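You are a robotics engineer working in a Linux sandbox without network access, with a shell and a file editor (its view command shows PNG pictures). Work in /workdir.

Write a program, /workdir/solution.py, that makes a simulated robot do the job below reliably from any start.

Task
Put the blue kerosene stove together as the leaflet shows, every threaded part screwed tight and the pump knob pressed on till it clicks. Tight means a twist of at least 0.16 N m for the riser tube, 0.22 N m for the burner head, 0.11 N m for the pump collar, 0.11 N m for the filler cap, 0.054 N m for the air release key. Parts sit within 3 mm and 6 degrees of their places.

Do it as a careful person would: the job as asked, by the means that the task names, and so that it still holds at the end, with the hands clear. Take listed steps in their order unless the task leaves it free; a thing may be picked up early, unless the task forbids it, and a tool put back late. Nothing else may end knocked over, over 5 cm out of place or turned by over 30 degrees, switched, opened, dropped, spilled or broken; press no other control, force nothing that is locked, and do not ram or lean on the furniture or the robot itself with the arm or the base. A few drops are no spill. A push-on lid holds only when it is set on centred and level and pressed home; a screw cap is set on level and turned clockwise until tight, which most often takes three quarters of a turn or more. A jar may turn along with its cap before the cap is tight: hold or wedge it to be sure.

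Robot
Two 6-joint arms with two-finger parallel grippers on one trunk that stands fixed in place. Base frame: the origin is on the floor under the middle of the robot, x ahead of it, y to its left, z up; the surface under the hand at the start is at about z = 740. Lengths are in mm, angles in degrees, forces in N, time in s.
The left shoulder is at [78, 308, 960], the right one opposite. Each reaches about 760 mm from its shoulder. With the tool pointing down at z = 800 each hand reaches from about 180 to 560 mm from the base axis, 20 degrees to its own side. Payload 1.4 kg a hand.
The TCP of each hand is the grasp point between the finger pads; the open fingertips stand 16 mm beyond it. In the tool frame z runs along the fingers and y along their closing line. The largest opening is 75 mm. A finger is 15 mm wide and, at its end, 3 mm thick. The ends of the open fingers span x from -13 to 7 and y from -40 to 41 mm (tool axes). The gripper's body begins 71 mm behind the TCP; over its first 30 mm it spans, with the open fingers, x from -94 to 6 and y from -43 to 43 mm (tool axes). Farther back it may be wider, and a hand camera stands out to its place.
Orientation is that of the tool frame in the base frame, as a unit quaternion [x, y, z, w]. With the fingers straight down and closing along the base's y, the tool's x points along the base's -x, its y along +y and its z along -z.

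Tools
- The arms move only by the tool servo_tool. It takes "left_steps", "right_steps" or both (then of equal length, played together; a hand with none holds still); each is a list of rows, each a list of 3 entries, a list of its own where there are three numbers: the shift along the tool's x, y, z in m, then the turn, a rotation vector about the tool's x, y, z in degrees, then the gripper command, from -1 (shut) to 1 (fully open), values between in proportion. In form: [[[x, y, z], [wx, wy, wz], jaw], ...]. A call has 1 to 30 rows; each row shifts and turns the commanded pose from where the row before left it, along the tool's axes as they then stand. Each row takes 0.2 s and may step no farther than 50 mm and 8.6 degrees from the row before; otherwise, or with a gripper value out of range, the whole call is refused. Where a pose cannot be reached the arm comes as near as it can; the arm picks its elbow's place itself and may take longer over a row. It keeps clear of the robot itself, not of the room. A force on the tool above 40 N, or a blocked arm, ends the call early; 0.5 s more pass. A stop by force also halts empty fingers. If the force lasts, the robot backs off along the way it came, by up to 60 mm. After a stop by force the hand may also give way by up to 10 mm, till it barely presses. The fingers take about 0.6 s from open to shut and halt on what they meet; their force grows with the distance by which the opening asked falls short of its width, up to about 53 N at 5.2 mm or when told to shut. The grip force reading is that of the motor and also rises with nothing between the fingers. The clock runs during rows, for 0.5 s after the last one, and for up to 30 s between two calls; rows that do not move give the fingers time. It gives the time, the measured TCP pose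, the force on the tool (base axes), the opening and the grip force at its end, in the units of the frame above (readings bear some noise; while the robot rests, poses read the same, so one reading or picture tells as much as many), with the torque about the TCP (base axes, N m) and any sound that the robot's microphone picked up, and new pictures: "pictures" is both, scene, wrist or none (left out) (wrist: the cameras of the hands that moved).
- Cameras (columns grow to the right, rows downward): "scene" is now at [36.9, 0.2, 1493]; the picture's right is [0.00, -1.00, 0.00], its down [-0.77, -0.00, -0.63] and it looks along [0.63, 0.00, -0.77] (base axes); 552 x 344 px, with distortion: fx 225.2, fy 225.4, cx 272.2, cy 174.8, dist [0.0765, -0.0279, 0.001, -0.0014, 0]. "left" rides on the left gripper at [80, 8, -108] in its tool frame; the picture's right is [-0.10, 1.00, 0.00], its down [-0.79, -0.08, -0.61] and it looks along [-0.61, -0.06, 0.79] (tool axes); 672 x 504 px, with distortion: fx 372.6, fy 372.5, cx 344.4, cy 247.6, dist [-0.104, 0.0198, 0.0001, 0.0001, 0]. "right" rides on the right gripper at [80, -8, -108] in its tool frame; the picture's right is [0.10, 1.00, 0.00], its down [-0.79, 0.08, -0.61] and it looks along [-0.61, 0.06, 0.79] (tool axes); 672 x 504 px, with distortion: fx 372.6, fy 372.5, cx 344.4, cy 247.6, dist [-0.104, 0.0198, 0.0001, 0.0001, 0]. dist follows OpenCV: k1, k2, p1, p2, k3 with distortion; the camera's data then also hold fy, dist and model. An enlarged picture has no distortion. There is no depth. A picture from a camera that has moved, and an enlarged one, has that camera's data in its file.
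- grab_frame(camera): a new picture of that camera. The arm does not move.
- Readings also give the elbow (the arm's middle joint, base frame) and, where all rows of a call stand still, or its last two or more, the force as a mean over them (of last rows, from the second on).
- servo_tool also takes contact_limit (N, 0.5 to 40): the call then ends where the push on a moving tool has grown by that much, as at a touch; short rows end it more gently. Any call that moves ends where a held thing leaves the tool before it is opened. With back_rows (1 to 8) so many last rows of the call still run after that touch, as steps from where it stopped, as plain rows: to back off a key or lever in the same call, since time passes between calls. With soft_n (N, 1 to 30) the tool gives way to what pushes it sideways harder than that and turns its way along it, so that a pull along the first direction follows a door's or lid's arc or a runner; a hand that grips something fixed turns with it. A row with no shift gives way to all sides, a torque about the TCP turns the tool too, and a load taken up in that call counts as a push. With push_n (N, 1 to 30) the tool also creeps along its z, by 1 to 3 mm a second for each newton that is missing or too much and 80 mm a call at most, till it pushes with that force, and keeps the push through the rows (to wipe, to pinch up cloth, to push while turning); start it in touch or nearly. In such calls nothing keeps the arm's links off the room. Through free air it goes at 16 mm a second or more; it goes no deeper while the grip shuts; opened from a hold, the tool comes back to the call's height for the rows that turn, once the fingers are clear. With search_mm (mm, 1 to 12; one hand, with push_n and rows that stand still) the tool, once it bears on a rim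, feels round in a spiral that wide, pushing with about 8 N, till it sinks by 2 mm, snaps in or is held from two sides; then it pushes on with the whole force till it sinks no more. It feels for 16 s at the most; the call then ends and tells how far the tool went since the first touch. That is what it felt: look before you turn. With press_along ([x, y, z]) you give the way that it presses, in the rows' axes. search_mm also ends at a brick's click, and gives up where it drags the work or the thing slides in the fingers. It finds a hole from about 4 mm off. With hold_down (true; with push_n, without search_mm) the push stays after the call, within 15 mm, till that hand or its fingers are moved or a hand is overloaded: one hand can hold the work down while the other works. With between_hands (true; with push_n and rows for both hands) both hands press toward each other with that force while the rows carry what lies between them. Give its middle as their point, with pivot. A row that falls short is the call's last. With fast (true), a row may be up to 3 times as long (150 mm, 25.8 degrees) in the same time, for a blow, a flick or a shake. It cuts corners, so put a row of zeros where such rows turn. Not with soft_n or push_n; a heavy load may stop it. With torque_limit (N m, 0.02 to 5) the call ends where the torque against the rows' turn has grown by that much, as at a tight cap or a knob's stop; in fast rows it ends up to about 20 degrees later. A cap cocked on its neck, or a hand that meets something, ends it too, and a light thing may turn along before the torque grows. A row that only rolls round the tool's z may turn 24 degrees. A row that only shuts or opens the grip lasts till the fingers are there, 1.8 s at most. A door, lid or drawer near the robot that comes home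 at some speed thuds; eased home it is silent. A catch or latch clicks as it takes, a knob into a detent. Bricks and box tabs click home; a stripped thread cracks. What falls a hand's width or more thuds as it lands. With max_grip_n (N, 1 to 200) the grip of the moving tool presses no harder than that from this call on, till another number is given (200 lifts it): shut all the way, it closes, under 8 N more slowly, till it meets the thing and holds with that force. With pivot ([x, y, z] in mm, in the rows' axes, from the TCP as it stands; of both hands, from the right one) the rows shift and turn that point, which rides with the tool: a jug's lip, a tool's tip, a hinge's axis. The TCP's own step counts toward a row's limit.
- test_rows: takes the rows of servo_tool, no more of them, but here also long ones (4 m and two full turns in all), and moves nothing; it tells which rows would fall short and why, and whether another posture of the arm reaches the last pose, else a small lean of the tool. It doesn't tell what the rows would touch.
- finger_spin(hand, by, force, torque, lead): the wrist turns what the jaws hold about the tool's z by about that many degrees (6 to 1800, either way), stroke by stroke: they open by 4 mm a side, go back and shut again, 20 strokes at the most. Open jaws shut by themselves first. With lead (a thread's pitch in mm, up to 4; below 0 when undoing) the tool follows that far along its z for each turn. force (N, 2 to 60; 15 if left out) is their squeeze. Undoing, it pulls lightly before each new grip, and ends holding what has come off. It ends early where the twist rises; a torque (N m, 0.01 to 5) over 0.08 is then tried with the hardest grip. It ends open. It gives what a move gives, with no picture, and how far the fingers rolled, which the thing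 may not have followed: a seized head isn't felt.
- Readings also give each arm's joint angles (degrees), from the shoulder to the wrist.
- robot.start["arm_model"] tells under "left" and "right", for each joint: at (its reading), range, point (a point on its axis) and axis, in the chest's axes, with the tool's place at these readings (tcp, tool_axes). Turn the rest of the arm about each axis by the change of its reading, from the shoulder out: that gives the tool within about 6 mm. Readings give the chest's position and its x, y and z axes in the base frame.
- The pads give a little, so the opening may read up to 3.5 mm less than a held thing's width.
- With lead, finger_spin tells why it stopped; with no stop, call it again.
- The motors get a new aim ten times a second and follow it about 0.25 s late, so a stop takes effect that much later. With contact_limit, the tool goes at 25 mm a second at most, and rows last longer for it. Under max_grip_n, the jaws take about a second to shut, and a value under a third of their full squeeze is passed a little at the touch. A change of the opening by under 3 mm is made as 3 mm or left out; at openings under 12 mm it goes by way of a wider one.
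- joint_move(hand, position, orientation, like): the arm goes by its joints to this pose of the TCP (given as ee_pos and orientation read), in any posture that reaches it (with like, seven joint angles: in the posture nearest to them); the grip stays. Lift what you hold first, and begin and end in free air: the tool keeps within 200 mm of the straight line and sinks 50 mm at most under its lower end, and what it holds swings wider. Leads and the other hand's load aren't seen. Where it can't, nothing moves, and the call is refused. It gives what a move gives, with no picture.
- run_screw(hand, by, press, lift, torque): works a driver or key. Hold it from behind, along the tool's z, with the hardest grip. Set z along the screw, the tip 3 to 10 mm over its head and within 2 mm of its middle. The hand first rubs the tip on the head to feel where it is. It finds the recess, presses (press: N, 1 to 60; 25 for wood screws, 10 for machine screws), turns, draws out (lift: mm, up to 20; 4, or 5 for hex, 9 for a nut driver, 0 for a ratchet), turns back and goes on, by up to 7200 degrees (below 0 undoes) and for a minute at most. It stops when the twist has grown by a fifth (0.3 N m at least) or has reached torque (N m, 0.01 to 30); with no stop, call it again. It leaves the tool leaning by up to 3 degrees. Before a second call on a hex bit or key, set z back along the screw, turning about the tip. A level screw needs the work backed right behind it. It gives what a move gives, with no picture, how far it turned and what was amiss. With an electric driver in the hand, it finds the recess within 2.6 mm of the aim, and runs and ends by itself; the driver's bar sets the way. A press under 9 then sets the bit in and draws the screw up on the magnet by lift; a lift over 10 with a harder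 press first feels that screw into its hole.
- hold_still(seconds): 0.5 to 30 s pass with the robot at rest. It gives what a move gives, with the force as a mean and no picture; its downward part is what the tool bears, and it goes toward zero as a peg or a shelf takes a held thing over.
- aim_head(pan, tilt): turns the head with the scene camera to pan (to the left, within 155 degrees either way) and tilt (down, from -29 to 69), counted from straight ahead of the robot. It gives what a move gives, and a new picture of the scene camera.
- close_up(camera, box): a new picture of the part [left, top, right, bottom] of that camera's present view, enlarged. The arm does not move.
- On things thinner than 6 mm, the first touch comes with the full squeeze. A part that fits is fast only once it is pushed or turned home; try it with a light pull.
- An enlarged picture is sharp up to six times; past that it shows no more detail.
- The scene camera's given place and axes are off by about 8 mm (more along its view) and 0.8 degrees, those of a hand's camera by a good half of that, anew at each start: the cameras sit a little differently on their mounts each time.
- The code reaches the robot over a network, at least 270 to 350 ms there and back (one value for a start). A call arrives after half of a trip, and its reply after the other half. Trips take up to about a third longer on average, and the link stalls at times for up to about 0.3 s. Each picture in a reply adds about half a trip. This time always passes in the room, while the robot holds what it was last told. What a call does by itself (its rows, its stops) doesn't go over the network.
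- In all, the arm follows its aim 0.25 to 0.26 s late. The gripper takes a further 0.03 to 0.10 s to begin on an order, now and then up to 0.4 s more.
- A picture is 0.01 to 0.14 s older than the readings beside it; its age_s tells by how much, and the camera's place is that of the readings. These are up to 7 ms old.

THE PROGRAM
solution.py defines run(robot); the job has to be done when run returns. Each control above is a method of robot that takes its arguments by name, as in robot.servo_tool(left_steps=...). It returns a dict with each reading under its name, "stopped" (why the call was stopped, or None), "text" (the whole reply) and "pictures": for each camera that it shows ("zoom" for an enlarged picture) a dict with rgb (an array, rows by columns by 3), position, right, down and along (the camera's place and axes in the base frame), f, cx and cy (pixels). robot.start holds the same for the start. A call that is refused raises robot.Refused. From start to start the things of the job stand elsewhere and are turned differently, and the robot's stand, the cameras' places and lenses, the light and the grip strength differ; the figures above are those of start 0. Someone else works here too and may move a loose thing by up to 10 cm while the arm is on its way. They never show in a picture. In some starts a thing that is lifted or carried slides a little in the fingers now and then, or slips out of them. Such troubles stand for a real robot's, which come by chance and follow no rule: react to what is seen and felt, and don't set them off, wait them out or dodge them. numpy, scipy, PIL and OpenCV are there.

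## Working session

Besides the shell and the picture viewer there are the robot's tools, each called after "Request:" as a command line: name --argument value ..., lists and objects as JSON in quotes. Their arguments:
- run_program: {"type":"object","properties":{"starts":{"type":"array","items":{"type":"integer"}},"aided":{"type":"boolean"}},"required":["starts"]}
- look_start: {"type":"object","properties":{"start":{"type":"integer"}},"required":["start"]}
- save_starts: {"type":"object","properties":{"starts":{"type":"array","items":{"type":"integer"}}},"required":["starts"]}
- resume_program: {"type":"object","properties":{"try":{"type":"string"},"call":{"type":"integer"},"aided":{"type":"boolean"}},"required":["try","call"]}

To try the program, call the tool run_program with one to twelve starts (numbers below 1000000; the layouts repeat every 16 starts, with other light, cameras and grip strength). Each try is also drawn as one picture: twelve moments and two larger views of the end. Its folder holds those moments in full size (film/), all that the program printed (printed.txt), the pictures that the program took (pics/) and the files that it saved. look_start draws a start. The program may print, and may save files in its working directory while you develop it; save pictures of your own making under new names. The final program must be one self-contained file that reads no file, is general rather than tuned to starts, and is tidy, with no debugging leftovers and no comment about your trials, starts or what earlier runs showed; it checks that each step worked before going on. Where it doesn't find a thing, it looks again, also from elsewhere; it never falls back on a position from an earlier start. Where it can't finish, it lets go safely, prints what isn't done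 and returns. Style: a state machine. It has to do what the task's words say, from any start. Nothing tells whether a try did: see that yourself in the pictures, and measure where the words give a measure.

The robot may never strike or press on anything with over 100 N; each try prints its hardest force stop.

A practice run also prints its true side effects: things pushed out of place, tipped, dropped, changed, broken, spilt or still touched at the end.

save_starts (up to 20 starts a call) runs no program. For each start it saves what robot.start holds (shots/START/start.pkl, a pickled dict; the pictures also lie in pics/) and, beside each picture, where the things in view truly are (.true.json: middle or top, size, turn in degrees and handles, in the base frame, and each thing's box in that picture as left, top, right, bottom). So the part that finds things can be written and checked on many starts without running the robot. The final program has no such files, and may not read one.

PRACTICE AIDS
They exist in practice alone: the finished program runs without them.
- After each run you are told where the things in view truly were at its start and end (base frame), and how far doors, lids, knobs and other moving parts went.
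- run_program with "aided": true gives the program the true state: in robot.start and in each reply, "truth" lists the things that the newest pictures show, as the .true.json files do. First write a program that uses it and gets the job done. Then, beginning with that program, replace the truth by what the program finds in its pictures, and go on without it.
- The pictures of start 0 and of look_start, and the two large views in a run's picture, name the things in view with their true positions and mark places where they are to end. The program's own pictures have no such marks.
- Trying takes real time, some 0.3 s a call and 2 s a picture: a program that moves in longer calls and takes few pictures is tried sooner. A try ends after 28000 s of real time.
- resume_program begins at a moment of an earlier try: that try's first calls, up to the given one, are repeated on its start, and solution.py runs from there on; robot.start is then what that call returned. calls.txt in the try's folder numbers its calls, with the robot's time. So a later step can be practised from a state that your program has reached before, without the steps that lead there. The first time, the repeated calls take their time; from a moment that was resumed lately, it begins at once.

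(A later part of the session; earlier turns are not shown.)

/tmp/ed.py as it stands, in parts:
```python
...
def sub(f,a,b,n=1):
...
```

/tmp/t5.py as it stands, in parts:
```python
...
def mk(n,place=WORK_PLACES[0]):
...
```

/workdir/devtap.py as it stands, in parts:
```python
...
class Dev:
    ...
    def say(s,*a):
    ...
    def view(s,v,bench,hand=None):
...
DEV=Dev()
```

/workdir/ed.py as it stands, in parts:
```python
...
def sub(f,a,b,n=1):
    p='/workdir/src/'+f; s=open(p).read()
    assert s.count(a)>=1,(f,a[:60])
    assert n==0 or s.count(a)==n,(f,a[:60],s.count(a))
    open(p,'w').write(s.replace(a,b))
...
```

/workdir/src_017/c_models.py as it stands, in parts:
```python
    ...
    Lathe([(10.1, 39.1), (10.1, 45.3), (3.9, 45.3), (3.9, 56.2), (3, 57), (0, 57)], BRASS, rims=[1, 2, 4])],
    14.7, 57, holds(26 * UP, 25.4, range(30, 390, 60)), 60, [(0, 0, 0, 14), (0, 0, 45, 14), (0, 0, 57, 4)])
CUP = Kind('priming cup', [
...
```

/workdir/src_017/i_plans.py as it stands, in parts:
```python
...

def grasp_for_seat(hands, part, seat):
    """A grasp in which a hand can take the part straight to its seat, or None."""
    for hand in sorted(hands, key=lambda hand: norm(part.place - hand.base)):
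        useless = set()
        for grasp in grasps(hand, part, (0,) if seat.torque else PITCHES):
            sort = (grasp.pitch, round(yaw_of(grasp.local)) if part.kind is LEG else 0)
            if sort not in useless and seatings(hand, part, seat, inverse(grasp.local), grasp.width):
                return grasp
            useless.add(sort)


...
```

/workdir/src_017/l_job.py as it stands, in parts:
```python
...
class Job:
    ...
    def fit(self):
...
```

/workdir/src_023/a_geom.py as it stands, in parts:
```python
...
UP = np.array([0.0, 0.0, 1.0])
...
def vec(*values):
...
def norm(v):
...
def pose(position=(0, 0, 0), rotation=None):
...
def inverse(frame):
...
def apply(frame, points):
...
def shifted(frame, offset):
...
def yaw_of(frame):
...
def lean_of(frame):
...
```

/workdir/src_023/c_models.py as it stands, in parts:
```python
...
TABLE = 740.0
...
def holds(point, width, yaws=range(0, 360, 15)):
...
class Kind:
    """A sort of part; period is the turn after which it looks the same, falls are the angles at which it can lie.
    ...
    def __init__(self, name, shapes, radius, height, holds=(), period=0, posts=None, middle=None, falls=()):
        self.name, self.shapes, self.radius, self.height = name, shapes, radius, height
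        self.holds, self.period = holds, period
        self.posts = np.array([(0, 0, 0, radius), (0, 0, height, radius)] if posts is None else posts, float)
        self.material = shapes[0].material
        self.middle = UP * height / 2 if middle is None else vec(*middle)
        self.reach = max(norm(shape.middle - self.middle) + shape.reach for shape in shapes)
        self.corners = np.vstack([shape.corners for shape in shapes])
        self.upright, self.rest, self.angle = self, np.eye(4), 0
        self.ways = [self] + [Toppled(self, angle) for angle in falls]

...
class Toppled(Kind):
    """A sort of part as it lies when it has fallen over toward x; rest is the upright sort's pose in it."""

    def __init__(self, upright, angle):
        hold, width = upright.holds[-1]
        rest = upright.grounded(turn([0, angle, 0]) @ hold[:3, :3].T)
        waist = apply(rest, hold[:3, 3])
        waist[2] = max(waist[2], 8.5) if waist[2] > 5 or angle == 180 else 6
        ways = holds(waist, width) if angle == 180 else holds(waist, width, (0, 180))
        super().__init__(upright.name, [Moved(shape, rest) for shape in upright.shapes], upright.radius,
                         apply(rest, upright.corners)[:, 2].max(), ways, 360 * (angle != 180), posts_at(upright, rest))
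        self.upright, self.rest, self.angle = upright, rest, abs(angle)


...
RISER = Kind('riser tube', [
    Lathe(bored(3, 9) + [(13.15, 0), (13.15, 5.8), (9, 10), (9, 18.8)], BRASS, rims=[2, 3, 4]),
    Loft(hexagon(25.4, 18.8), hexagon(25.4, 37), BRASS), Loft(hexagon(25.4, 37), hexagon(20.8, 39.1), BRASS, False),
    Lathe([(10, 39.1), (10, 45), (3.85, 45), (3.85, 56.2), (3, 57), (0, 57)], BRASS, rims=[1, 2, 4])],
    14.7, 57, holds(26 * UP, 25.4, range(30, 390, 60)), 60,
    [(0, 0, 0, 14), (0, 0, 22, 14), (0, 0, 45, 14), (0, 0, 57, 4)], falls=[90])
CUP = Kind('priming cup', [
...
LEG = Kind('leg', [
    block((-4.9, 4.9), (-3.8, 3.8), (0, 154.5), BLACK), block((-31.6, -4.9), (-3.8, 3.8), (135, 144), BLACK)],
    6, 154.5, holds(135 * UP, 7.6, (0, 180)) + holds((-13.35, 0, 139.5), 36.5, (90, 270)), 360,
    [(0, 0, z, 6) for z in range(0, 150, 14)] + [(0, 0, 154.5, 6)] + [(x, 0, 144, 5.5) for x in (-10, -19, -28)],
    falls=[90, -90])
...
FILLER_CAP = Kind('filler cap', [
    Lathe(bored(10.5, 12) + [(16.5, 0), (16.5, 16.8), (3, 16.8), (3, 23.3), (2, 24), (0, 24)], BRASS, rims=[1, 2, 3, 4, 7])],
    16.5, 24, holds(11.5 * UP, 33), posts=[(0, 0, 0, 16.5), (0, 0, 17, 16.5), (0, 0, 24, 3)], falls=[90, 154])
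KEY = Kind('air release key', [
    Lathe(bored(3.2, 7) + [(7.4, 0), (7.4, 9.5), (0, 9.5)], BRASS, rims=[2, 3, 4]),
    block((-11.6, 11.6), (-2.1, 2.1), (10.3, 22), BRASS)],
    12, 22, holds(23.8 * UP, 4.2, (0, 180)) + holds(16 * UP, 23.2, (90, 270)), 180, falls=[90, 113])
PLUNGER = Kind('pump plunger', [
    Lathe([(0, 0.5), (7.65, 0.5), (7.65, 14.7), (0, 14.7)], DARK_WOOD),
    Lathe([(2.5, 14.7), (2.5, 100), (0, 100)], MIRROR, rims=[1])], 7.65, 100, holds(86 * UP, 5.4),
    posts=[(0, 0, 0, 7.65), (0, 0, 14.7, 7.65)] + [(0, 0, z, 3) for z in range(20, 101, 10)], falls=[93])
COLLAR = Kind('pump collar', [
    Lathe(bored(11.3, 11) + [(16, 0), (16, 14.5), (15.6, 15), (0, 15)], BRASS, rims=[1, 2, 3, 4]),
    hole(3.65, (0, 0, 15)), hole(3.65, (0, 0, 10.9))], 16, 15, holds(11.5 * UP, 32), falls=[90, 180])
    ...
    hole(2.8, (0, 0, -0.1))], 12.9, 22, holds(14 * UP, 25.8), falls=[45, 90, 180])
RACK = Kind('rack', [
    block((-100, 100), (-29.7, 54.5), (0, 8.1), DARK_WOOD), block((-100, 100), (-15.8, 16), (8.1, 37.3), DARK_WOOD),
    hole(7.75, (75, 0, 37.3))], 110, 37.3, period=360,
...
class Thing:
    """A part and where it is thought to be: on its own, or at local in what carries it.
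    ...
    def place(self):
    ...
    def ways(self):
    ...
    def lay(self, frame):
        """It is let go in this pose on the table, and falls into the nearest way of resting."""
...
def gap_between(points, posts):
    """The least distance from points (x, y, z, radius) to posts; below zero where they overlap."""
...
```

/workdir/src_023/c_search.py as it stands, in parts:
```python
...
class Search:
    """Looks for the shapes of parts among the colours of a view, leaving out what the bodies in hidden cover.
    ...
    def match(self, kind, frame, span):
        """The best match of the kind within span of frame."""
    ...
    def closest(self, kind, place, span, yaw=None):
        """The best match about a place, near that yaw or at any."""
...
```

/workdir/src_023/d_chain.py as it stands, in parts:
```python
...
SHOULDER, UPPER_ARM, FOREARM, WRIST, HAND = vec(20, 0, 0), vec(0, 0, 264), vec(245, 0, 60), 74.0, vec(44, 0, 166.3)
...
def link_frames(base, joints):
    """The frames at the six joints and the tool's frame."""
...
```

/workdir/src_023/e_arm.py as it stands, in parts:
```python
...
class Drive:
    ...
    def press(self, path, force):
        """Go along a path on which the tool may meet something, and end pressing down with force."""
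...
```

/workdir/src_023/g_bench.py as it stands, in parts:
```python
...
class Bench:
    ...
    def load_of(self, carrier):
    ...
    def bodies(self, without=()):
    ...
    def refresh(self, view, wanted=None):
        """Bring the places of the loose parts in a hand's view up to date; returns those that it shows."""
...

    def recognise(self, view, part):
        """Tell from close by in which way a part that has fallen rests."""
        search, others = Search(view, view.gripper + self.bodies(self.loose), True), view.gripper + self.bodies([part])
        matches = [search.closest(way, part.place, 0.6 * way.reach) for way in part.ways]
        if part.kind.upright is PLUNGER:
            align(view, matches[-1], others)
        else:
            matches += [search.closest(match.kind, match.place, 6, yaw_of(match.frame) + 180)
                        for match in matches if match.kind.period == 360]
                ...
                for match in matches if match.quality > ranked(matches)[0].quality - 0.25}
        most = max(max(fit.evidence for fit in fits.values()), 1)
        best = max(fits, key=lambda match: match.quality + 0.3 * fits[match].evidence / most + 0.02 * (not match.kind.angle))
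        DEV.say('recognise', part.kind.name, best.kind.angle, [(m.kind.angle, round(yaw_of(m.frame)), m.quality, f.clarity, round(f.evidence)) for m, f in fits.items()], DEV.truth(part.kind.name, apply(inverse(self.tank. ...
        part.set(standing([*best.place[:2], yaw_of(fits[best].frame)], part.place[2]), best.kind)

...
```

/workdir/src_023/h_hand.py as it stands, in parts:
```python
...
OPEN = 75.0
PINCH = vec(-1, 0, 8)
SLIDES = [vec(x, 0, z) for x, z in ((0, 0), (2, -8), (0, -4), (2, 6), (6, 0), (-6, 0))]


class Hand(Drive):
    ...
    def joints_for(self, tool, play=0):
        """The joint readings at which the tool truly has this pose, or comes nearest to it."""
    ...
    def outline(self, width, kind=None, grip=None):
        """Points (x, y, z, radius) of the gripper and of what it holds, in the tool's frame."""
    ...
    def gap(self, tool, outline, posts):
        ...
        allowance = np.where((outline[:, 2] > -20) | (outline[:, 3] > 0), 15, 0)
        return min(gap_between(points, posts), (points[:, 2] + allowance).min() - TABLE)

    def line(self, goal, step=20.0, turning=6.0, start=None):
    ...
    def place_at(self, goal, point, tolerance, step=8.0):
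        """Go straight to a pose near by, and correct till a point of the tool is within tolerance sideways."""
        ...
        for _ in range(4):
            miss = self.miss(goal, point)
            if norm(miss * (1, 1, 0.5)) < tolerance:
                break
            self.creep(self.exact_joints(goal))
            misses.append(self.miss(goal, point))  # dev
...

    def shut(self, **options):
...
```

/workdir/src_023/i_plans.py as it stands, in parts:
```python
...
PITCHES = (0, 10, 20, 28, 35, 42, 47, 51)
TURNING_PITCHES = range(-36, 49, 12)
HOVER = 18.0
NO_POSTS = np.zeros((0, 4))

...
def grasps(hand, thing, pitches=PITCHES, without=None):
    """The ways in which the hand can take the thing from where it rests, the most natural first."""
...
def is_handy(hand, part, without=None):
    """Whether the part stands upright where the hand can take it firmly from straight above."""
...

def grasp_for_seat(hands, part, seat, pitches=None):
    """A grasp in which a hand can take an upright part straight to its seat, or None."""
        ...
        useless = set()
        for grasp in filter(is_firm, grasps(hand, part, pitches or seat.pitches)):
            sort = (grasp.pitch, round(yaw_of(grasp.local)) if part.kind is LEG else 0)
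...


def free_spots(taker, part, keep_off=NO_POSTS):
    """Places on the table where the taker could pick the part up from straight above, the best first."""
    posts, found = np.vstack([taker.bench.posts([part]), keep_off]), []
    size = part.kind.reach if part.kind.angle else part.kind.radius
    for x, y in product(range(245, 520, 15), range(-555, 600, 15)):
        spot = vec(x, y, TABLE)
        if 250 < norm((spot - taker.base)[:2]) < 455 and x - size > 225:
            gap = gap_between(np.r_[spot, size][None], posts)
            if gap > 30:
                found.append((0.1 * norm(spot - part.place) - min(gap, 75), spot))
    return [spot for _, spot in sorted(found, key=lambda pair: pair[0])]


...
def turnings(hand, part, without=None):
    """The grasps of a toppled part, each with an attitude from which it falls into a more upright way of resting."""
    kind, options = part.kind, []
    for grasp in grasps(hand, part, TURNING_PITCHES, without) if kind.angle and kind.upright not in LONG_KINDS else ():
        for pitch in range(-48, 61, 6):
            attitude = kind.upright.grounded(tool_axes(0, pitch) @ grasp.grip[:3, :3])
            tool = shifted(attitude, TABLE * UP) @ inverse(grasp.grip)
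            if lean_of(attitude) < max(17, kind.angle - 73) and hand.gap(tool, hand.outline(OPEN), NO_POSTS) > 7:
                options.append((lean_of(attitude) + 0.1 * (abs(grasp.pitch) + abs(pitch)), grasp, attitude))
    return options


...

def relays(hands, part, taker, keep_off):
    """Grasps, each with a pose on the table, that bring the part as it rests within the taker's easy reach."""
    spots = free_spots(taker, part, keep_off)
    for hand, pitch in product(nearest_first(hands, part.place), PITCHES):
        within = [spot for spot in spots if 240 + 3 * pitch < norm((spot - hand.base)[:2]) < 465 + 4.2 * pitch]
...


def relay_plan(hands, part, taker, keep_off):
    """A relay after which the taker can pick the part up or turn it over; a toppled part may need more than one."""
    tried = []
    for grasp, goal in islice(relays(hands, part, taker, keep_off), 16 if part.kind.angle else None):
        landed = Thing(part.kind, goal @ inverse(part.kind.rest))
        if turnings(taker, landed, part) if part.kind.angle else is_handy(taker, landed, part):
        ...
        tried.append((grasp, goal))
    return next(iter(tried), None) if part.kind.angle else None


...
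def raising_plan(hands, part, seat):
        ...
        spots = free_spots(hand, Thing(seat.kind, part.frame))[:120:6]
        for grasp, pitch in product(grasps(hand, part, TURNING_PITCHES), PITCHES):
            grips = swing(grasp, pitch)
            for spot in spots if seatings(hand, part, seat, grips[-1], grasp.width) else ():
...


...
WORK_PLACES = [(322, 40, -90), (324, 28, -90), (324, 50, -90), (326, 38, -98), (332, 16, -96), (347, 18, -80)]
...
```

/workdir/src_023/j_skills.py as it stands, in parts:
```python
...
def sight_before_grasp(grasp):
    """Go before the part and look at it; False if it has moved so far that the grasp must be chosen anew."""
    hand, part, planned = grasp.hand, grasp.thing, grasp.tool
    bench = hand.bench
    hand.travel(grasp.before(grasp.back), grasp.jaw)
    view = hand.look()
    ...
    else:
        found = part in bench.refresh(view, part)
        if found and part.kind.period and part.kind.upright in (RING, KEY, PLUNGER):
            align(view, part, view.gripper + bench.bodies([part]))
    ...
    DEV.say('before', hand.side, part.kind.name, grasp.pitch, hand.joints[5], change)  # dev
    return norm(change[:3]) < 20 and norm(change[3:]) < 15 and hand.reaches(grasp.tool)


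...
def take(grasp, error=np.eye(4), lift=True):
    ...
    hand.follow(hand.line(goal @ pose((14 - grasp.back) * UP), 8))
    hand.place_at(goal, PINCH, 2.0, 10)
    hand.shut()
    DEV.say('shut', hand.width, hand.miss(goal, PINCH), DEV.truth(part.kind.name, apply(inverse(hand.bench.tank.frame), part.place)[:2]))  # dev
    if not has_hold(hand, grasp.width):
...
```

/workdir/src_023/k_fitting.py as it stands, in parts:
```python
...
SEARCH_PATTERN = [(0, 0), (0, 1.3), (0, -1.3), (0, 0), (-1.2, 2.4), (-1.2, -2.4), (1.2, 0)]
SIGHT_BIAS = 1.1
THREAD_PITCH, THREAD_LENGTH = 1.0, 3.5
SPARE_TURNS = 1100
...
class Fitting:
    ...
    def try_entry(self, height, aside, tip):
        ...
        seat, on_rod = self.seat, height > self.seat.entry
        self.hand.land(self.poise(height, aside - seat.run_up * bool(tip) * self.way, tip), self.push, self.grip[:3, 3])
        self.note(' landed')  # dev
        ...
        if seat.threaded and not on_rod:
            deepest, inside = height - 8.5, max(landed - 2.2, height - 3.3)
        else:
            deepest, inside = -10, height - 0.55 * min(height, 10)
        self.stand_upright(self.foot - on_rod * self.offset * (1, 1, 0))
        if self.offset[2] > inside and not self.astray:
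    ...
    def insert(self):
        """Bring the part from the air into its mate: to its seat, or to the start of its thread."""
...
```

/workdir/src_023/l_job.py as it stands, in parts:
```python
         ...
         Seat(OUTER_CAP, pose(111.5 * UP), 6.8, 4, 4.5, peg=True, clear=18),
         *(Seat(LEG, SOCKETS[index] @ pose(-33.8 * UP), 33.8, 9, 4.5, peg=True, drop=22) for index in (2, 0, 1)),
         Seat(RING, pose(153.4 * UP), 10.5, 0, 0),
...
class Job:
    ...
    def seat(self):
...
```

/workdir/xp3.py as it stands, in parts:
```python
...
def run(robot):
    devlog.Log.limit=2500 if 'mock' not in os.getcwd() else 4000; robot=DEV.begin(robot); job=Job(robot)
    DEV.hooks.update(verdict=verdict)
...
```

```bash
cd /workdir; cat > /tmp/e1.py <<'EOF'
import sys; sys.path.insert(0,'/workdir')
from ed import *
# 1 verdict
sub('k_fitting.py',"""            deepest, inside = height - 8.5, max(landed - 2.2, height - 3.3)
        else:
            deepest, inside = -10, height - 0.55 * min(height, 10)
""","""            thread = seat.turns / 360 * THREAD_PITCH
            deepest, inside = thread - 6.5, max(landed - 0.45 * (height - thread), 0.3 * height + 0.7 * thread)
        else:
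            deepest, inside = -10, height - min(0.55 * height, 7.5 if height > 20 else 5.5)
""")
# 8 landing force
sub('k_fitting.py',"self.way, tip), self.push, self.grip[:3, 3])","self.way, tip), LANDING_FORCE, self.grip[:3, 3])")
sub('k_fitting.py',"SIGHT_BIAS = 1.1\n","SIGHT_BIAS, LANDING_FORCE = 1.1, 2.5\n")
sub('l_job.py',"33.8, 9, 4.5, peg=True","33.8, 10, 4.5, peg=True")
# 2 twins
sub('g_bench.py','''    def recognise(self, view, part):''','''    def tell_apart(self, view, part):
        """The filler cap and the pump collar look alike from afar; swap the two if this is the other one."""
        twin = next((other for other in self.load_of(None) if {other.kind, part.kind} == {FILLER_CAP, COLLAR}), None)
        if twin:
            search = Search(view, view.gripper + self.bodies(self.loose), part.place[2] > TABLE + 1)
            collar, cap = (search.closest(kind, part.place, 8).quality for kind in (COLLAR, FILLER_CAP))
            DEV.say('twins', part.kind.name, collar, cap)  # dev
            if collar < cap - 0.2 if part.kind is COLLAR else collar > cap - 0.03:
                part.kind, twin.kind = twin.kind, part.kind

    def recognise(self, view, part):''')
sub('j_skills.py',"""    hand, part, planned = grasp.hand, grasp.thing, grasp.tool
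    bench = hand.bench
""","""    hand, part, planned = grasp.hand, grasp.thing, grasp.tool
    bench, kind = hand.bench, part.kind
""")
sub('j_skills.py',"""        found = part in bench.refresh(view, part)
""","""        bench.tell_apart(view, part)
        found = part in bench.refresh(view, part)
""")
sub('j_skills.py',"return norm(change[:3]) < 20 and norm(change[3:]) < 15 and","return part.kind is kind and norm(change[:3]) < 20 and norm(change[3:]) < 15 and")
sub('j_skills.py',"False if it has moved so far that the grasp must be chosen anew.","False if it is so unlike what was thought that the grasp must be chosen anew.")
# 6 recognise
sub('g_bench.py',"""        most = max(max(fit.evidence for fit in fits.values()), 1)
        best = max(fits, key=lambda match: match.quality + 0.3 * fits[match].evidence / most + 0.02 * (not match.kind.angle))
""","""        best = max(fits, key=lambda match: match.quality + 0.0012 * fits[match].evidence + 0.01 * (not match.kind.angle))
""")
# 4 wrist
sub('h_hand.py',"""        return min(gap_between(points, posts), (points[:, 2] + allowance).min() - TABLE)
""","""        motors = apply(link_frames(self.base, joints_for(self.base, tool, stretch=True))[3], WRIST_MOTORS)
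        wrist = np.c_[motors - MOTOR_RADIUS * UP, np.full(len(motors), MOTOR_RADIUS)]
        return min(gap_between(np.vstack([points, wrist]), posts), (points[:, 2] + allowance).min() - TABLE)
""")
sub('h_hand.py',"PINCH = vec(-1, 0, 8)\n","PINCH = vec(-1, 0, 8)\nWRIST_MOTORS, MOTOR_RADIUS = np.array([(0, 0, 0), (0, 0, -WRIST), (58, 0, -WRIST)]), 30.0\n")
# 5 low grasps
sub('j_skills.py',"""    hand.place_at(goal, PINCH, 2.0, 10)
    hand.shut()
""","""    sunk = TABLE - apply(goal, hand.outline(grasp.jaw)[:, :3])[:, 2].min()
    hand.place_at(shifted(goal, (sunk + 4.5) * (sunk > -2) * UP), PINCH, 2.0, 10)
    if sunk > -2:
        hand.press(hand.line(shifted(goal, max(sunk - 0.5, 0) * UP), 2.5), 0)
    hand.shut()
""")
sub('h_hand.py',"""            if norm(miss * (1, 1, 0.5)) < tolerance:
                break
""","""            if norm(miss * (1, 1, 0.5)) < tolerance or norm(self.reply[self.side + '_wrist_force']) > 20:
                break
""")
# 6 toppled kinds
sub('c_models.py',"self.ways = [self] + [Toppled(self, angle) for angle in falls]","self.ways = [self] + [Toppled(self, angle, *holds[-1]) for angle in falls]")
sub('c_models.py','''    """A sort of part as it lies when it has fallen over toward x; rest is the upright sort's pose in it."""

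    def __init__(self, upright, angle):
        hold, width = upright.holds[-1]
''','''    """A sort of part as it lies when it has fallen over toward the x of a hold; rest is the upright sort's pose in it."""

    def __init__(self, upright, angle, hold, width):
''')
sub('c_models.py',"(0, 0, 57, 4)], falls=[90])","(0, 0, 57, 4)])")
sub('c_models.py',"falls=[90, 154])","falls=[101, 154])")
sub('c_models.py',"180, falls=[90, 113])","180, falls=[111])")
sub('c_models.py',"""RACK = Kind('rack', [
""","""RISER.ways.append(Toppled(RISER, 90, pose(26 * UP), 28))
KEY.ways.append(Toppled(KEY, 63, pose((-5, 0, 19.5)), 4.2))
for way in LEG.ways[1:]:
    way.holds = way.holds + holds((0, 0, 8.5), 9.8, (0, 180))
RACK = Kind('rack', [
""")
sub('i_plans.py','''    kind, options = part.kind, []
''','''    kind, options = part.kind, []
    halfway = [way.angle for way in kind.upright.ways if 0 < way.angle < kind.angle]
    steady = 17 if halfway and kind.angle > 120 else max(17, kind.angle - 73)
''')
sub('i_plans.py',"""            if lean_of(attitude) < max(17, kind.angle - 73) and hand.gap(tool, hand.outline(OPEN), NO_POSTS) > 7:
                options.append((lean_of(attitude) + 0.1 * (abs(grasp.pitch) + abs(pitch)), grasp, attitude))
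""","""            lean = lean_of(attitude)
            costs = [lean] * (lean < steady) + [angle + abs(lean - angle) for angle in halfway if abs(lean - angle) < 10]
            if costs and hand.gap(tool, hand.outline(OPEN), NO_POSTS) > 7:
                options.append((min(costs) + 0.1 * (abs(grasp.pitch) + abs(pitch)), grasp, attitude))
""")
sub('i_plans.py',"""        for grasp, pitch in product(grasps(hand, part, TURNING_PITCHES), PITCHES):
""","""        by_head = [grasp for grasp in grasps(hand, part, TURNING_PITCHES) if apply(inverse(grasp.grip), PINCH)[2] > 80]
        for grasp, pitch in product(by_head, PITCHES):
""")
# 3 far relay
sub('i_plans.py','''def free_spots(taker, part, keep_off=NO_POSTS):
    """Places on the table where the taker could pick the part up from straight above, the best first."""''','''def free_spots(taker, part, keep_off=NO_POSTS, reach=EASY_REACH):
    """Places on the table where the taker could pick the part up, the best first."""''')
sub('i_plans.py',"""    for x, y in product(range(245, 520, 15), range(-555, 600, 15)):
        spot = vec(x, y, TABLE)
        if 250 < norm((spot - taker.base)[:2]) < 455 and x - size > 225:
            gap = gap_between(np.r_[spot, size][None], posts)
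            if gap > 30:
                found.append((0.1 * norm(spot - part.place) - min(gap, 75), spot))
""","""    for x, y in product(range(245, 600, 15), range(-555, 600, 15)):
        spot = vec(x, y, TABLE)
        distance = norm((spot - taker.base)[:2])
        if 250 < distance < reach and x - size > 225:
            gap = gap_between(np.r_[spot, size][None], posts)
            if gap > 30:
                found.append((0.1 * norm(spot - part.place) - min(gap, 75) + 0.5 * max(distance - EASY_REACH, 0), spot))
""")
sub('i_plans.py',"HOVER = 18.0\n","HOVER, EASY_REACH, FAR_REACH = 18.0, 455.0, 560.0\n")
sub('i_plans.py','''def relays(hands, part, taker, keep_off):
    """Grasps, each with a pose on the table, that bring the part as it rests within the taker's easy reach."""
    spots = free_spots(taker, part, keep_off)
''','''def relays(hands, part, spots):
    """Grasps, each with a pose on the table, that bring the part as it rests to one of the spots."""
''')
sub('i_plans.py','''    """A relay after which the taker can pick the part up or turn it over; a toppled part may need more than one."""
    tried = []
    for grasp, goal in islice(relays(hands, part, taker, keep_off), 16 if part.kind.angle else None):
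''','''    """A relay after which the taker can pick the part up from above or turn it over; failing that, a step on the way."""
    tried = []
    for grasp, goal in islice(relays(hands, part, free_spots(taker, part, keep_off)), 16 if part.kind.angle else None):
''')
sub('i_plans.py',"""    return next(iter(tried), None) if part.kind.angle else None
""","""    if tried and part.kind.angle:
        return tried[0]
    for grasp, goal in relays(hands, part, [] if grasps(taker, part) else free_spots(taker, part, keep_off, FAR_REACH)):
        if grasps(taker, Thing(part.kind, goal @ inverse(part.kind.rest)), without=part):
            return grasp, goal
""")
sub('i_plans.py',"def grasp_for_seat(hands, part, seat, pitches=None):","def grasp_for_seat(hands, part, seat):")
sub('i_plans.py',"grasps(hand, part, pitches or seat.pitches)","grasps(hand, part, seat.pitches)")
EOF
python3 /tmp/e1.py && cat > /tmp/t6.py <<'EOF'
import sys; sys.path[:0]=['/workdir','/tmp']
from t5 import *
for w in LEG.ways[1:]+KEY.ways[1:]+RISER.ways[1:]+FILLER_CAP.ways[1:]+PLUNGER.ways[1:]:
    print(w.name,w.angle,round(w.height,1),[(h[:3,3].round(1).tolist(),round(yaw_of(h)),x,apply(inverse(w.rest),h[:3,3]).round(1).tolist()) for h,x in w.holds[::2]])
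for n,pl in ((3,WORK_PLACES[5]),(5,WORK_PLACES[5]),(0,WORK_PLACES[0])):
    job,b,L,R=mk(n,pl); p=next(p for p in b.parts if p.kind is FILLER_CAP)
    for i in range(3):
        t=time.time()
        if is_handy(R,p): print('handy'); break
        plan=relay_plan(job.hands,p,R,NO_POSTS)
        print(n,plan and (plan[0].hand.side,plan[0].pitch,plan[1][:3,3]),round(time.time()-t,1))
        if not plan: break
        p.lay(plan[1])
EOF
OMP_NUM_THREADS=1 python3 /tmp/t6.py
```

```text
leg 90 7.6 [([62.2, -13.4, 6.0], 0, 36.5, [-13.3, 2.2, 139.5]), ([0.0, 0.0, 8.5], 0, 9.8, [0.0, 4.7, 77.2])]
leg 90 7.6 [([-62.2, -13.4, 6.0], 0, 36.5, [-13.4, -2.2, 139.5]), ([0.0, 0.0, 8.5], 0, 9.8, [-0.0, -4.7, 77.2])]
air release key 111 17.2 [([4.7, 0.0, 6.0], 0, 23.2, [0.0, 1.3, 15.5])]
air release key 63 26.9 [([5.3, 0.0, 19.9], 0, 4.2, [-5.0, 0.0, 19.5])]
riser tube 90 26.3 [([-2.5, 0.0, 13.2], 0, 28, [0.0, 0.0, 26.0])]
filler cap 101 34.5 [([-0.5, 0.0, 16.7], 0, 33, [0.0, 0.0, 11.5])]
filler cap 154 29.4 [([-0.2, 0.0, 12.1], 0, 33, [0.0, 0.0, 11.5])]
pump plunger 93 15.5 [([36.0, 0.0, 6.0], 0, 5.4, [-2.3, 0.6, 85.9])]
3 ('left', 0, array([ 245., -120.,  740.])) 0.6
handy
5 ('left', 28, array([ 245., -120.,  740.])) 0.5
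handy
0 ('left', 20, array([455., -75., 740.])) 0.4
handy
```

```bash
cd /workdir; python3 build.py xp3.py; (OMP_NUM_THREADS=1 timeout 500 python3 mock.py 12 > /tmp/m12.txt 2>&1 &) ; OMP_NUM_THREADS=1 SLIPS="[('riser',25,90,(10,-15),40),('leg',20,'rack')]" timeout 500 python3 mock.py 3 > /tmp/m3.txt 2>&1; sleep 5; tail -5 /tmp/m12.txt /tmp/m3.txt; python3 tl.py 'mock_start12'; python3 tl.py 'mock_start3'; grep -h twins runs/mock_start{12,3}/dev.txt
```

```text
2850 lines
t12 116tank[300.4 40.7] put:risertub put:pumpkno | 164 riser t | 250 118MB tt | 414 inner t | 452 outer t | 490 118MB tttt | 650 filler put:fillecap ttttttt 885[filler cap does not go in] ttttttt 1066[filler cap does not go in] put:fillecap ttttttt 1273[filler cap does not go in] ttttttt 1454[filler cap does not go in] put:fillecap ttttttt 1661[filler cap does not go in] ttttttt 1842[filler cap does not go in] put:fillecap ttttttt 2047[filler cap does not go in] ttttttt 2228[filler cap does not go in] put:fillecap ttttttt 2435[filler cap does not go in] put:fillecap SKIP filler  | 2449 118MB ttttttttt 2728[pump collar does not go in] tttt CUT 2807 

rt3 put:burnehea 70[riser tube has slipped in fingers] put:risertub 178tank[342.4 15.5] put:risertub put:outerbur put:fillecap | 251 riser t | 336 134MB tt | 497 inner t | 536 outer t | 575 134MB 591[leg has slipped in fingers] | 596 126MB t | 633 134MB ttt | 752 filler ttttttt 922[filler cap does not go in] ttttttt 1071[filler cap does not go in] put:fillecap ttttttt 1253[filler cap does not go in] ttttttt 1401[filler cap does not go in] put:fillecap ttttttt 1581[filler cap does not go in] ttttttt 1734[filler cap does not go in] put:fillecap ttttttt 1923[filler cap does not go in] ttttttt 2086[filler cap does not go in] put:fillecap ttttttt 2263[filler cap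 does not go in] put:fillecap SKIP filler  | 2277 134MB ttttttttt 2551[pump collar does not go in] tttttttt 2766[pump collar does not go in] put:pumpcol | 2784 144MB tt CUT 2827 

660s c375 p97 twins filler cap .66 .98
697s c390 p98 twins filler cap .76 .98
1083s c591 p109 twins filler cap .76 .99
1471s c793 p120 twins filler cap .75 .98
1858s c995 p131 twins filler cap .75 .99
2246s c1197 p142 twins filler cap .76 .99
2500s c1329 p150 twins pump collar .98 .86
233s c125 p35 twins filler cap .78 .98
764s c409 p82 twins filler cap .78 .98
1088s c577 p93 twins filler cap .76 .99
1418s c749 p104 twins filler cap .76 .98
1750s c922 p115 twins filler cap .76 .99
2104s c1105 p126 twins filler cap .76 .99
2326s c1220 p134 twins pump collar .98 .86
2788s c1474 p151 twins pump collar .99 .87tail: option used in invalid context -- 5
```

```bash
cd /workdir; grep -n -i "thread\|entry" mock.py | head -20; RUN=mock; grep -A3 "landed" runs/mock_start3/dev.txt | awk '$1+0>760 && $1+0<800' | cut -c1-150 | head; python3 tr.py '023_*' filler key collar | cut -c1-120 | head -70
```

```text
70:                        foot=apply(tool_at(B,q),s.held[h][1][:3,3]); floor=F[2,3]+(seat.entry-4.2 if seat.threaded else 0)
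74:                        if foot[2]<F[2,3]+(37 if t.kind is COLLAR else seat.entry)-1 and norm(d)>2.5: q=joints_for(B,shifted(tool_at(B,q),d-2.5*unit(d)),True)
76:                        if t.spin>(700 if t.kind is RISER else seat.turns) and seat.threaded: q[5]=min(q[5],max(joints_for(B,s.T[h],True)[5],o[5]-(3.5 if s.grip<100 else 6))); s.cam=t.kind is KEY
784s c420 p84  landed [-3.3 -1.6 10.8] 4.7 31.5 -
786s c421 p84   shove 1.0 4.6 -.86 -1.0 -
788s c422 p84   shove 2.0 4.9 -.75 -3.1 -
790s c423 p84  settled [-.59 -.32 7.7] 5.2 31.5 -
filler 405  319 T 5.0 0 1.8      land   8.9 sh 0 7 8 8     set   3.3 end   1.3 r0.7   TRUE z  3 r1.5 t0 - 25
filler 405  343 T 8.0 0 -1.8     land   9.3 sh 6 7 7 8     set   5.3 end   1.6 r0.4   TRUE z  3 r1.5 t0 - 24
filler 405  368 T 5.0 -2 0       land   9.3 sh 0 1 3 10    set   5.0 end   1.4 r0.8   TRUE z  3 r1.5 t0 - 25
filler 405  395 try0 5/0         land   8.7 sh 1 8 8 9     set   3.0 end   0.9 r0.8   TRUE z  3 r1.5 t0 - 24
filler 405  416 try1 5/0         land  10.6 sh 6 6 8 8     set   2.7 end   1.0 r1.1   TRUE z  3 r1.5 t0 - 21
filler 405  444 try2 5/0         land   8.8 sh 0 1 9 10    set   1.7 end   1.0 r1.0   TRUE z  3 r1.5 t0 - 28
filler 405  471 try3 5/0         land   9.3 sh 0 1 9 10    set   2.9 end   1.2 r1.4   TRUE z  3 r1.5 t0 - 24
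filler 405  495 try4 5/0         land   9.4 sh 1 2 4 10    set   2.8 end   1.2 r1.9   TRUE z  3 r0.5 t0 - 24
filler 405  519 try5 5/0         land   9.2 sh 1 1 4 10    set   3.0 end   1.2 r1.0   TRUE z  3 r0.5 t0 - 24
filler 405  542 try6 5/0         land   9.4 sh 0 2 7 8     set   2.6 end   1.3 r0.8   TRUE z  3 r0.9 t0 - 23
filler 405  572 try0 5/0         land   9.0 sh 1 8 8 9     set   3.1 end   1.4 r1.0   TRUE z  3 r0.9 t0 - 25
filler 405  595 try1 5/0         land   9.2 sh 0 1 8 8     set   2.4 end   1.4 r1.5   TRUE z  3 r1.7 t0 - 23
filler 405  619 try2 5/0         land   9.4 sh 0 1 7 7     set   3.1 end   1.4 r0.5   TRUE z  3 r1.7 t0 - 24
filler 405  644 try3 5/0         land   9.1 sh 0 7 8 8     set   3.0 end   1.5 r0.7   TRUE z  3 r1.7 t0 - 22
filler 405  666 try4 5/0         land   9.4 sh 0 1 10 10   set   3.0 end   1.6 r1.4   TRUE z  3 r1.7 t0 - 22
filler 405  690 try5 5/0         land   9.5 sh 0 1 8 8     set   3.2 end   1.5 r0.5   TRUE z  3 r1.5 t0 - 24
filler 405  711 try6 5/0         land   9.3 sh 0 1 7       set   2.6 end   1.5 r0.8   TRUE z  3 r1.7 t0 - 21
filler 405  775 try0 5/0         land   8.9 sh 0 1 2 10    set   3.2 end   1.3 r0.9   TRUE z  3 r1.7 t0 - 29
filler 405  794 try1 5/0         land  11.1 sh 6 8 8 9     set   3.7 end   1.4 r1.6   TRUE z  3 r1.7 t0 - 19
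filler 405  824 try2 5/0         land   9.3 sh 0 1 1 3     set   9.2 end   9.0 r3.9 w TRUE z 11 r6.8 t0 - 30
filler 405  855 try3 5/0         land   9.0 sh 1 7 8 8     set   3.5 end   1.1 r0.7   TRUE z  3 r1.5 t0 - 28
filler 405  881 try4 5/0         land   9.1 sh 0 1 2 10    set   6.3 end   1.0 r0.2   TRUE z  3 r1.7 t0 - 26
filler 405  902 try5 5/0         land  11.0 sh 6 7 7 8     set   5.6 end   1.2 r1.0   TRUE z  3 r0.5 t0 - 21
filler 405  924 try6 5/0         land  11.6 sh 6 6 6 7     set   5.2 end   1.5 r0.1   TRUE z  3 r0.5 t0 - 22
filler 405  957 try0 5/0         land   9.5 sh 5 8 9 9     set   3.9 end   1.4 r0.8   TRUE z  3 r0.5 t0 - 28
filler 405  982 try1 5/0         land  11.3 sh 7 7 8 9     set   4.1 end   1.4 r0.9   TRUE z  3 r0.5 t0 - 25
filler 405 1006 try2 5/0         land   9.2 sh 0 1 8 9     set   4.7 end   1.5 r1.0   TRUE z  3 r0.9 t0 - 24
filler 405 1036 try3 5/0         land  11.2 sh 6 10 10 12  set  11.1 end   9.0 r5.5 w TRUE z 11 r4.7 t0 Y 26
filler 412  324 try2 5/0         land   8.5 sh 5 13        set   0.4 end  -7.1 r5.4   TRUE z-106 r184.2 t0 - 20
filler 412  373 try5 5/0         land   9.3 sh 6           set   3.0 end   3.4 r3.5   TRUE z-106 r184.2 t0 - 15
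filler 412  424 try1 5/0         land   6.3 sh                       end   2.8 r9.4   TRUE z-106 r184.2 t0 - 12
filler 412  438 try2 5/0         land   5.2 sh                       end   2.8 r9.6   TRUE z-106 r184.2 t0 - 14
filler 412  476 try4 5/0         land   6.4 sh                       end   2.7 r11.3   TRUE z-106 r184.2 t0 - 17
filler 412  510 try6 5/0         land   6.1 sh                       end   2.9 r7.4   TRUE z-106 r184.2 t0 - 17
filler 412  651 try5 5/0         land  13.5 sh 7 12        set   8.6 end   4.2 r13.7   TRUE z-106 r184.2 t0 - 19
filler 412 1210 try3 5/0         land   7.3 sh 9 12        set   0.5 end  -6.5 r4.4   TRUE z-106 r184.2 t0 - 27
pump c 403  382 T 6.0 0 -1.5     land  35.2 sh 2 10 11 12  set  35.2 end  35.8 r3.0 w TRUE z 37 r7.5 t3 - 24
pump c 403  406 T 6.0 0 0        land  35.1 sh 3 10 11 12  set  22.3 end  10.4 r1.5   TRUE z 11 r3.4 t4 Y 24
pump c 403  438 T 9.0 0 1.5      land  34.2 sh 8 10 11 12  set  34.4 end  35.6 r2.8 w TRUE z 36 r4.6 t4 - 32
pump c 403  465 try0 6/0         land  35.2 sh 4 12 16     set  20.7 end  10.5 r6.3   TRUE z 11 r6.4 t3 Y 23
pump c 403  491 try0 6/0         land   9.0 sh 1 6         set   2.7 end   0.7 r1.1   TRUE z  3 r2.1 t0 - 24
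pump c 403  518 try1 6/0         land   9.0 sh 1 2 5 6     set   9.4 end   8.3 r1.6 w TRUE z 11 r1.4 t1 - 27
pump c 403  543 try2 6/0         land   8.0 sh 1 2 4       set   2.0 end   1.0 r1.0   TRUE z  3 r2.1 t0 - 25
pump c 403  572 try3 6/0         land   8.4 sh 0 2 5       set   2.7 end   1.2 r1.1   TRUE z  3 r2.1 t0 - 26
pump c 403  602 try4 6/0         land   9.4 sh 1 1 2 5     set  10.0 end   8.8 r2.3 w TRUE z 11 r2.5 t1 - 30
pump c 403  629 try5 6/0         land   8.6 sh 1 1 4 6     set   2.2 end   1.3 r0.9   TRUE z  3 r2.1 t0 - 27
pump c 403  656 try6 6/0         land   8.5 sh 0 1 3 6     set   2.2 end   1.0 r0.7   TRUE z  3 r2.1 t0 - 27
pump c 403  685 try0 6/0         land  35.6 sh 4 10 15     set  19.0 end   9.4 r3.6   TRUE z 11 r2.9 t1 Y 23
pump c 403  712 try0 6/0         land   8.7 sh 1 2 4       set   2.7 end   1.6 r0.7   TRUE z  3 r2.1 t0 - 25
pump c 403  742 try1 6/0         land   9.4 sh 1 2 2 4     set   9.4 end   9.6 r1.2 w TRUE z 11 r3.4 t1 - 30
pump c 403  767 try2 6/0         land   8.9 sh 1 1 5       set   2.6 end   1.7 r0.7   TRUE z  3 r1.4 t0 - 25
pump c 403  793 try3 6/0         land   8.3 sh 1 3 6 6     set   2.3 end   1.1 r1.4   TRUE z  3 r2.1 t0 - 23
pump c 403  824 try4 6/0         land   9.4 sh 0 1 2 8     set   9.9 end   1.9 r1.0 w TRUE z  3 r2.1 t0 - 31
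pump c 403  844 try5 6/0         land   9.0 sh 0 2 7       set   2.5 end   0.8 r1.1   TRUE z  3 r2.1 t0 - 20
pump c 403  864 try6 6/0         land   8.5 sh 1 4         set   2.8 end   1.1 r1.1   TRUE z  3 r2.1 t0 - 20
pump c 403  923 try0 6/0         land  35.9 sh 4 9 15      set  16.8 end   9.6 r5.6   TRUE z 11 r3.5 t0 Y 21
pump c 403  946 try0 6/0         land   8.1 sh 1 5         set   1.5 end   0.6 r0.9   TRUE z  3 r2.1 t0 - 21
pump c 403  976 try1 6/0         land   8.3 sh 0 1 2 6     set   8.7 end   1.2 r1.0 w TRUE z  3 r2.1 t0 - 30
pump c 403 1001 try2 6/0         land   7.7 sh 1 1 6 6     set   2.1 end   0.7 r0.5   TRUE z  3 r2.1 t0 - 25
pump c 403 1024 try3 6/0         land   9.3 sh 1 4         set   3.7 end   2.0 r0.6   TRUE z  3 r2.1 t0 - 19
pump c 403 1050 try4 6/0         land  10.0 sh 1 2 3 6     set  10.6 end   9.8 r2.6 w TRUE z 11 r2.5 t1 - 26
pump c 403 1080 try5 6/0         land   9.7 sh 2 2 3 3     set  10.3 end   9.8 r2.4 w TRUE z 11 r5.9 t1 - 30
pump c 403 1102 try6 6/0         land   8.8 sh 1 2 4       set   3.2 end   1.9 r0.4   TRUE z  3 r2.1 t0 - 22
pump c 403 1129 try0 6/0         land  35.5 sh 4 12 17 17  set  22.3 end   9.7 r0.9   TRUE z 11 r2.4 t1 Y 21
pump c 403 1150 try0 6/0         land   8.8 sh 1 2 5       set   2.5 end   0.9 r0.6   TRUE z  3 r2.1 t0 - 19
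pump c 403 1180 try1 6/0         land   9.2 sh 1 1 2 4     set   9.5 end   8.7 r1.6 w TRUE z 11 r1.5 t0 - 30
pump c 403 1202 try2 6/0         land   8.8 sh 2 4 5 5     set   2.9 end   1.2 r0.2   TRUE z  3 r2.1 t0 - 22
pump c 403 1227 try3 6/0         land   9.3 sh 1 4         set   2.9 end   1.5 r1.2   TRUE z  3 r2.1 t0 - 21
pump c 403 1257 try4 6/0         land  10.1 sh 1 1 2 2     set  10.0 end   9.3 r3.8 w TRUE z 11 r4.5 t1 - 30
pump c 403 1283 try5 6/0         land   9.8 sh 0 1 1 2     set   9.6 end   9.7 r3.2 w TRUE z 11 r5.6 t1 - 26
```

```bash
cd /workdir; sed -i 's/(seat.entry-4.2 if seat.threaded else 0)/(seat.turns\/360 if seat.threaded else 0)/' mock.py; sed -n 66,80p mock.py | cut -c1-220; sed -i 's/devlog.Log.limit=2500/devlog.Log.limit=2600/' xp3.py; python3 build.py xp3.py; rm -rf src_024; cp -r src src_024
```

```text
                t=s.held[h] and s.held[h][0]
                if t and t is not s.tank and j==-1:
                    seat=min((x for x in SEATS if x.kind is t.kind),key=lambda x:norm((s.tank.frame@x.local)[:3,3]-t.place)); F=s.tank.frame@seat.local
                    if norm((F[:3,3]-t.place)[:2])<15:
                        foot=apply(tool_at(B,q),s.held[h][1][:3,3]); floor=F[2,3]+(seat.turns/360 if seat.threaded else 0)
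                        if t.kind is KNOB and foot[2]<floor-20: s.r['heard']='click'
                        if foot[2]<floor: q=joints_for(B,shifted(tool_at(B,q),(floor-foot[2])*UP),True)
                        d=(F[:3,3]-foot)*(1,1,0)
                        if foot[2]<F[2,3]+(37 if t.kind is COLLAR else seat.entry)-1 and norm(d)>2.5: q=joints_for(B,shifted(tool_at(B,q),d-2.5*unit(d)),True)
                        t.spin=getattr(t,'spin',0)+max(q[5]-joints_for(B,s.T[h],True)[5],0)
                        if t.spin>(700 if t.kind is RISER else seat.turns) and seat.threaded: q[5]=min(q[5],max(joints_for(B,s.T[h],True)[5],o[5]-(3.5 if s.grip<100 else 6))); s.cam=t.kind is KEY
                s.T[h]=tool_at(B,q); s.step(h,j)
                if s.cam and j==-1: s.r[h+'_grip_width']=9
                if j>-1: s.cam=False
            q=joints_for(vec(59.9,300*sg-.1,960.1),s.T[h],True)*[-sg,1,1,1,sg,-sg]+[0,0,0,0,90,0]
2850 lines
```

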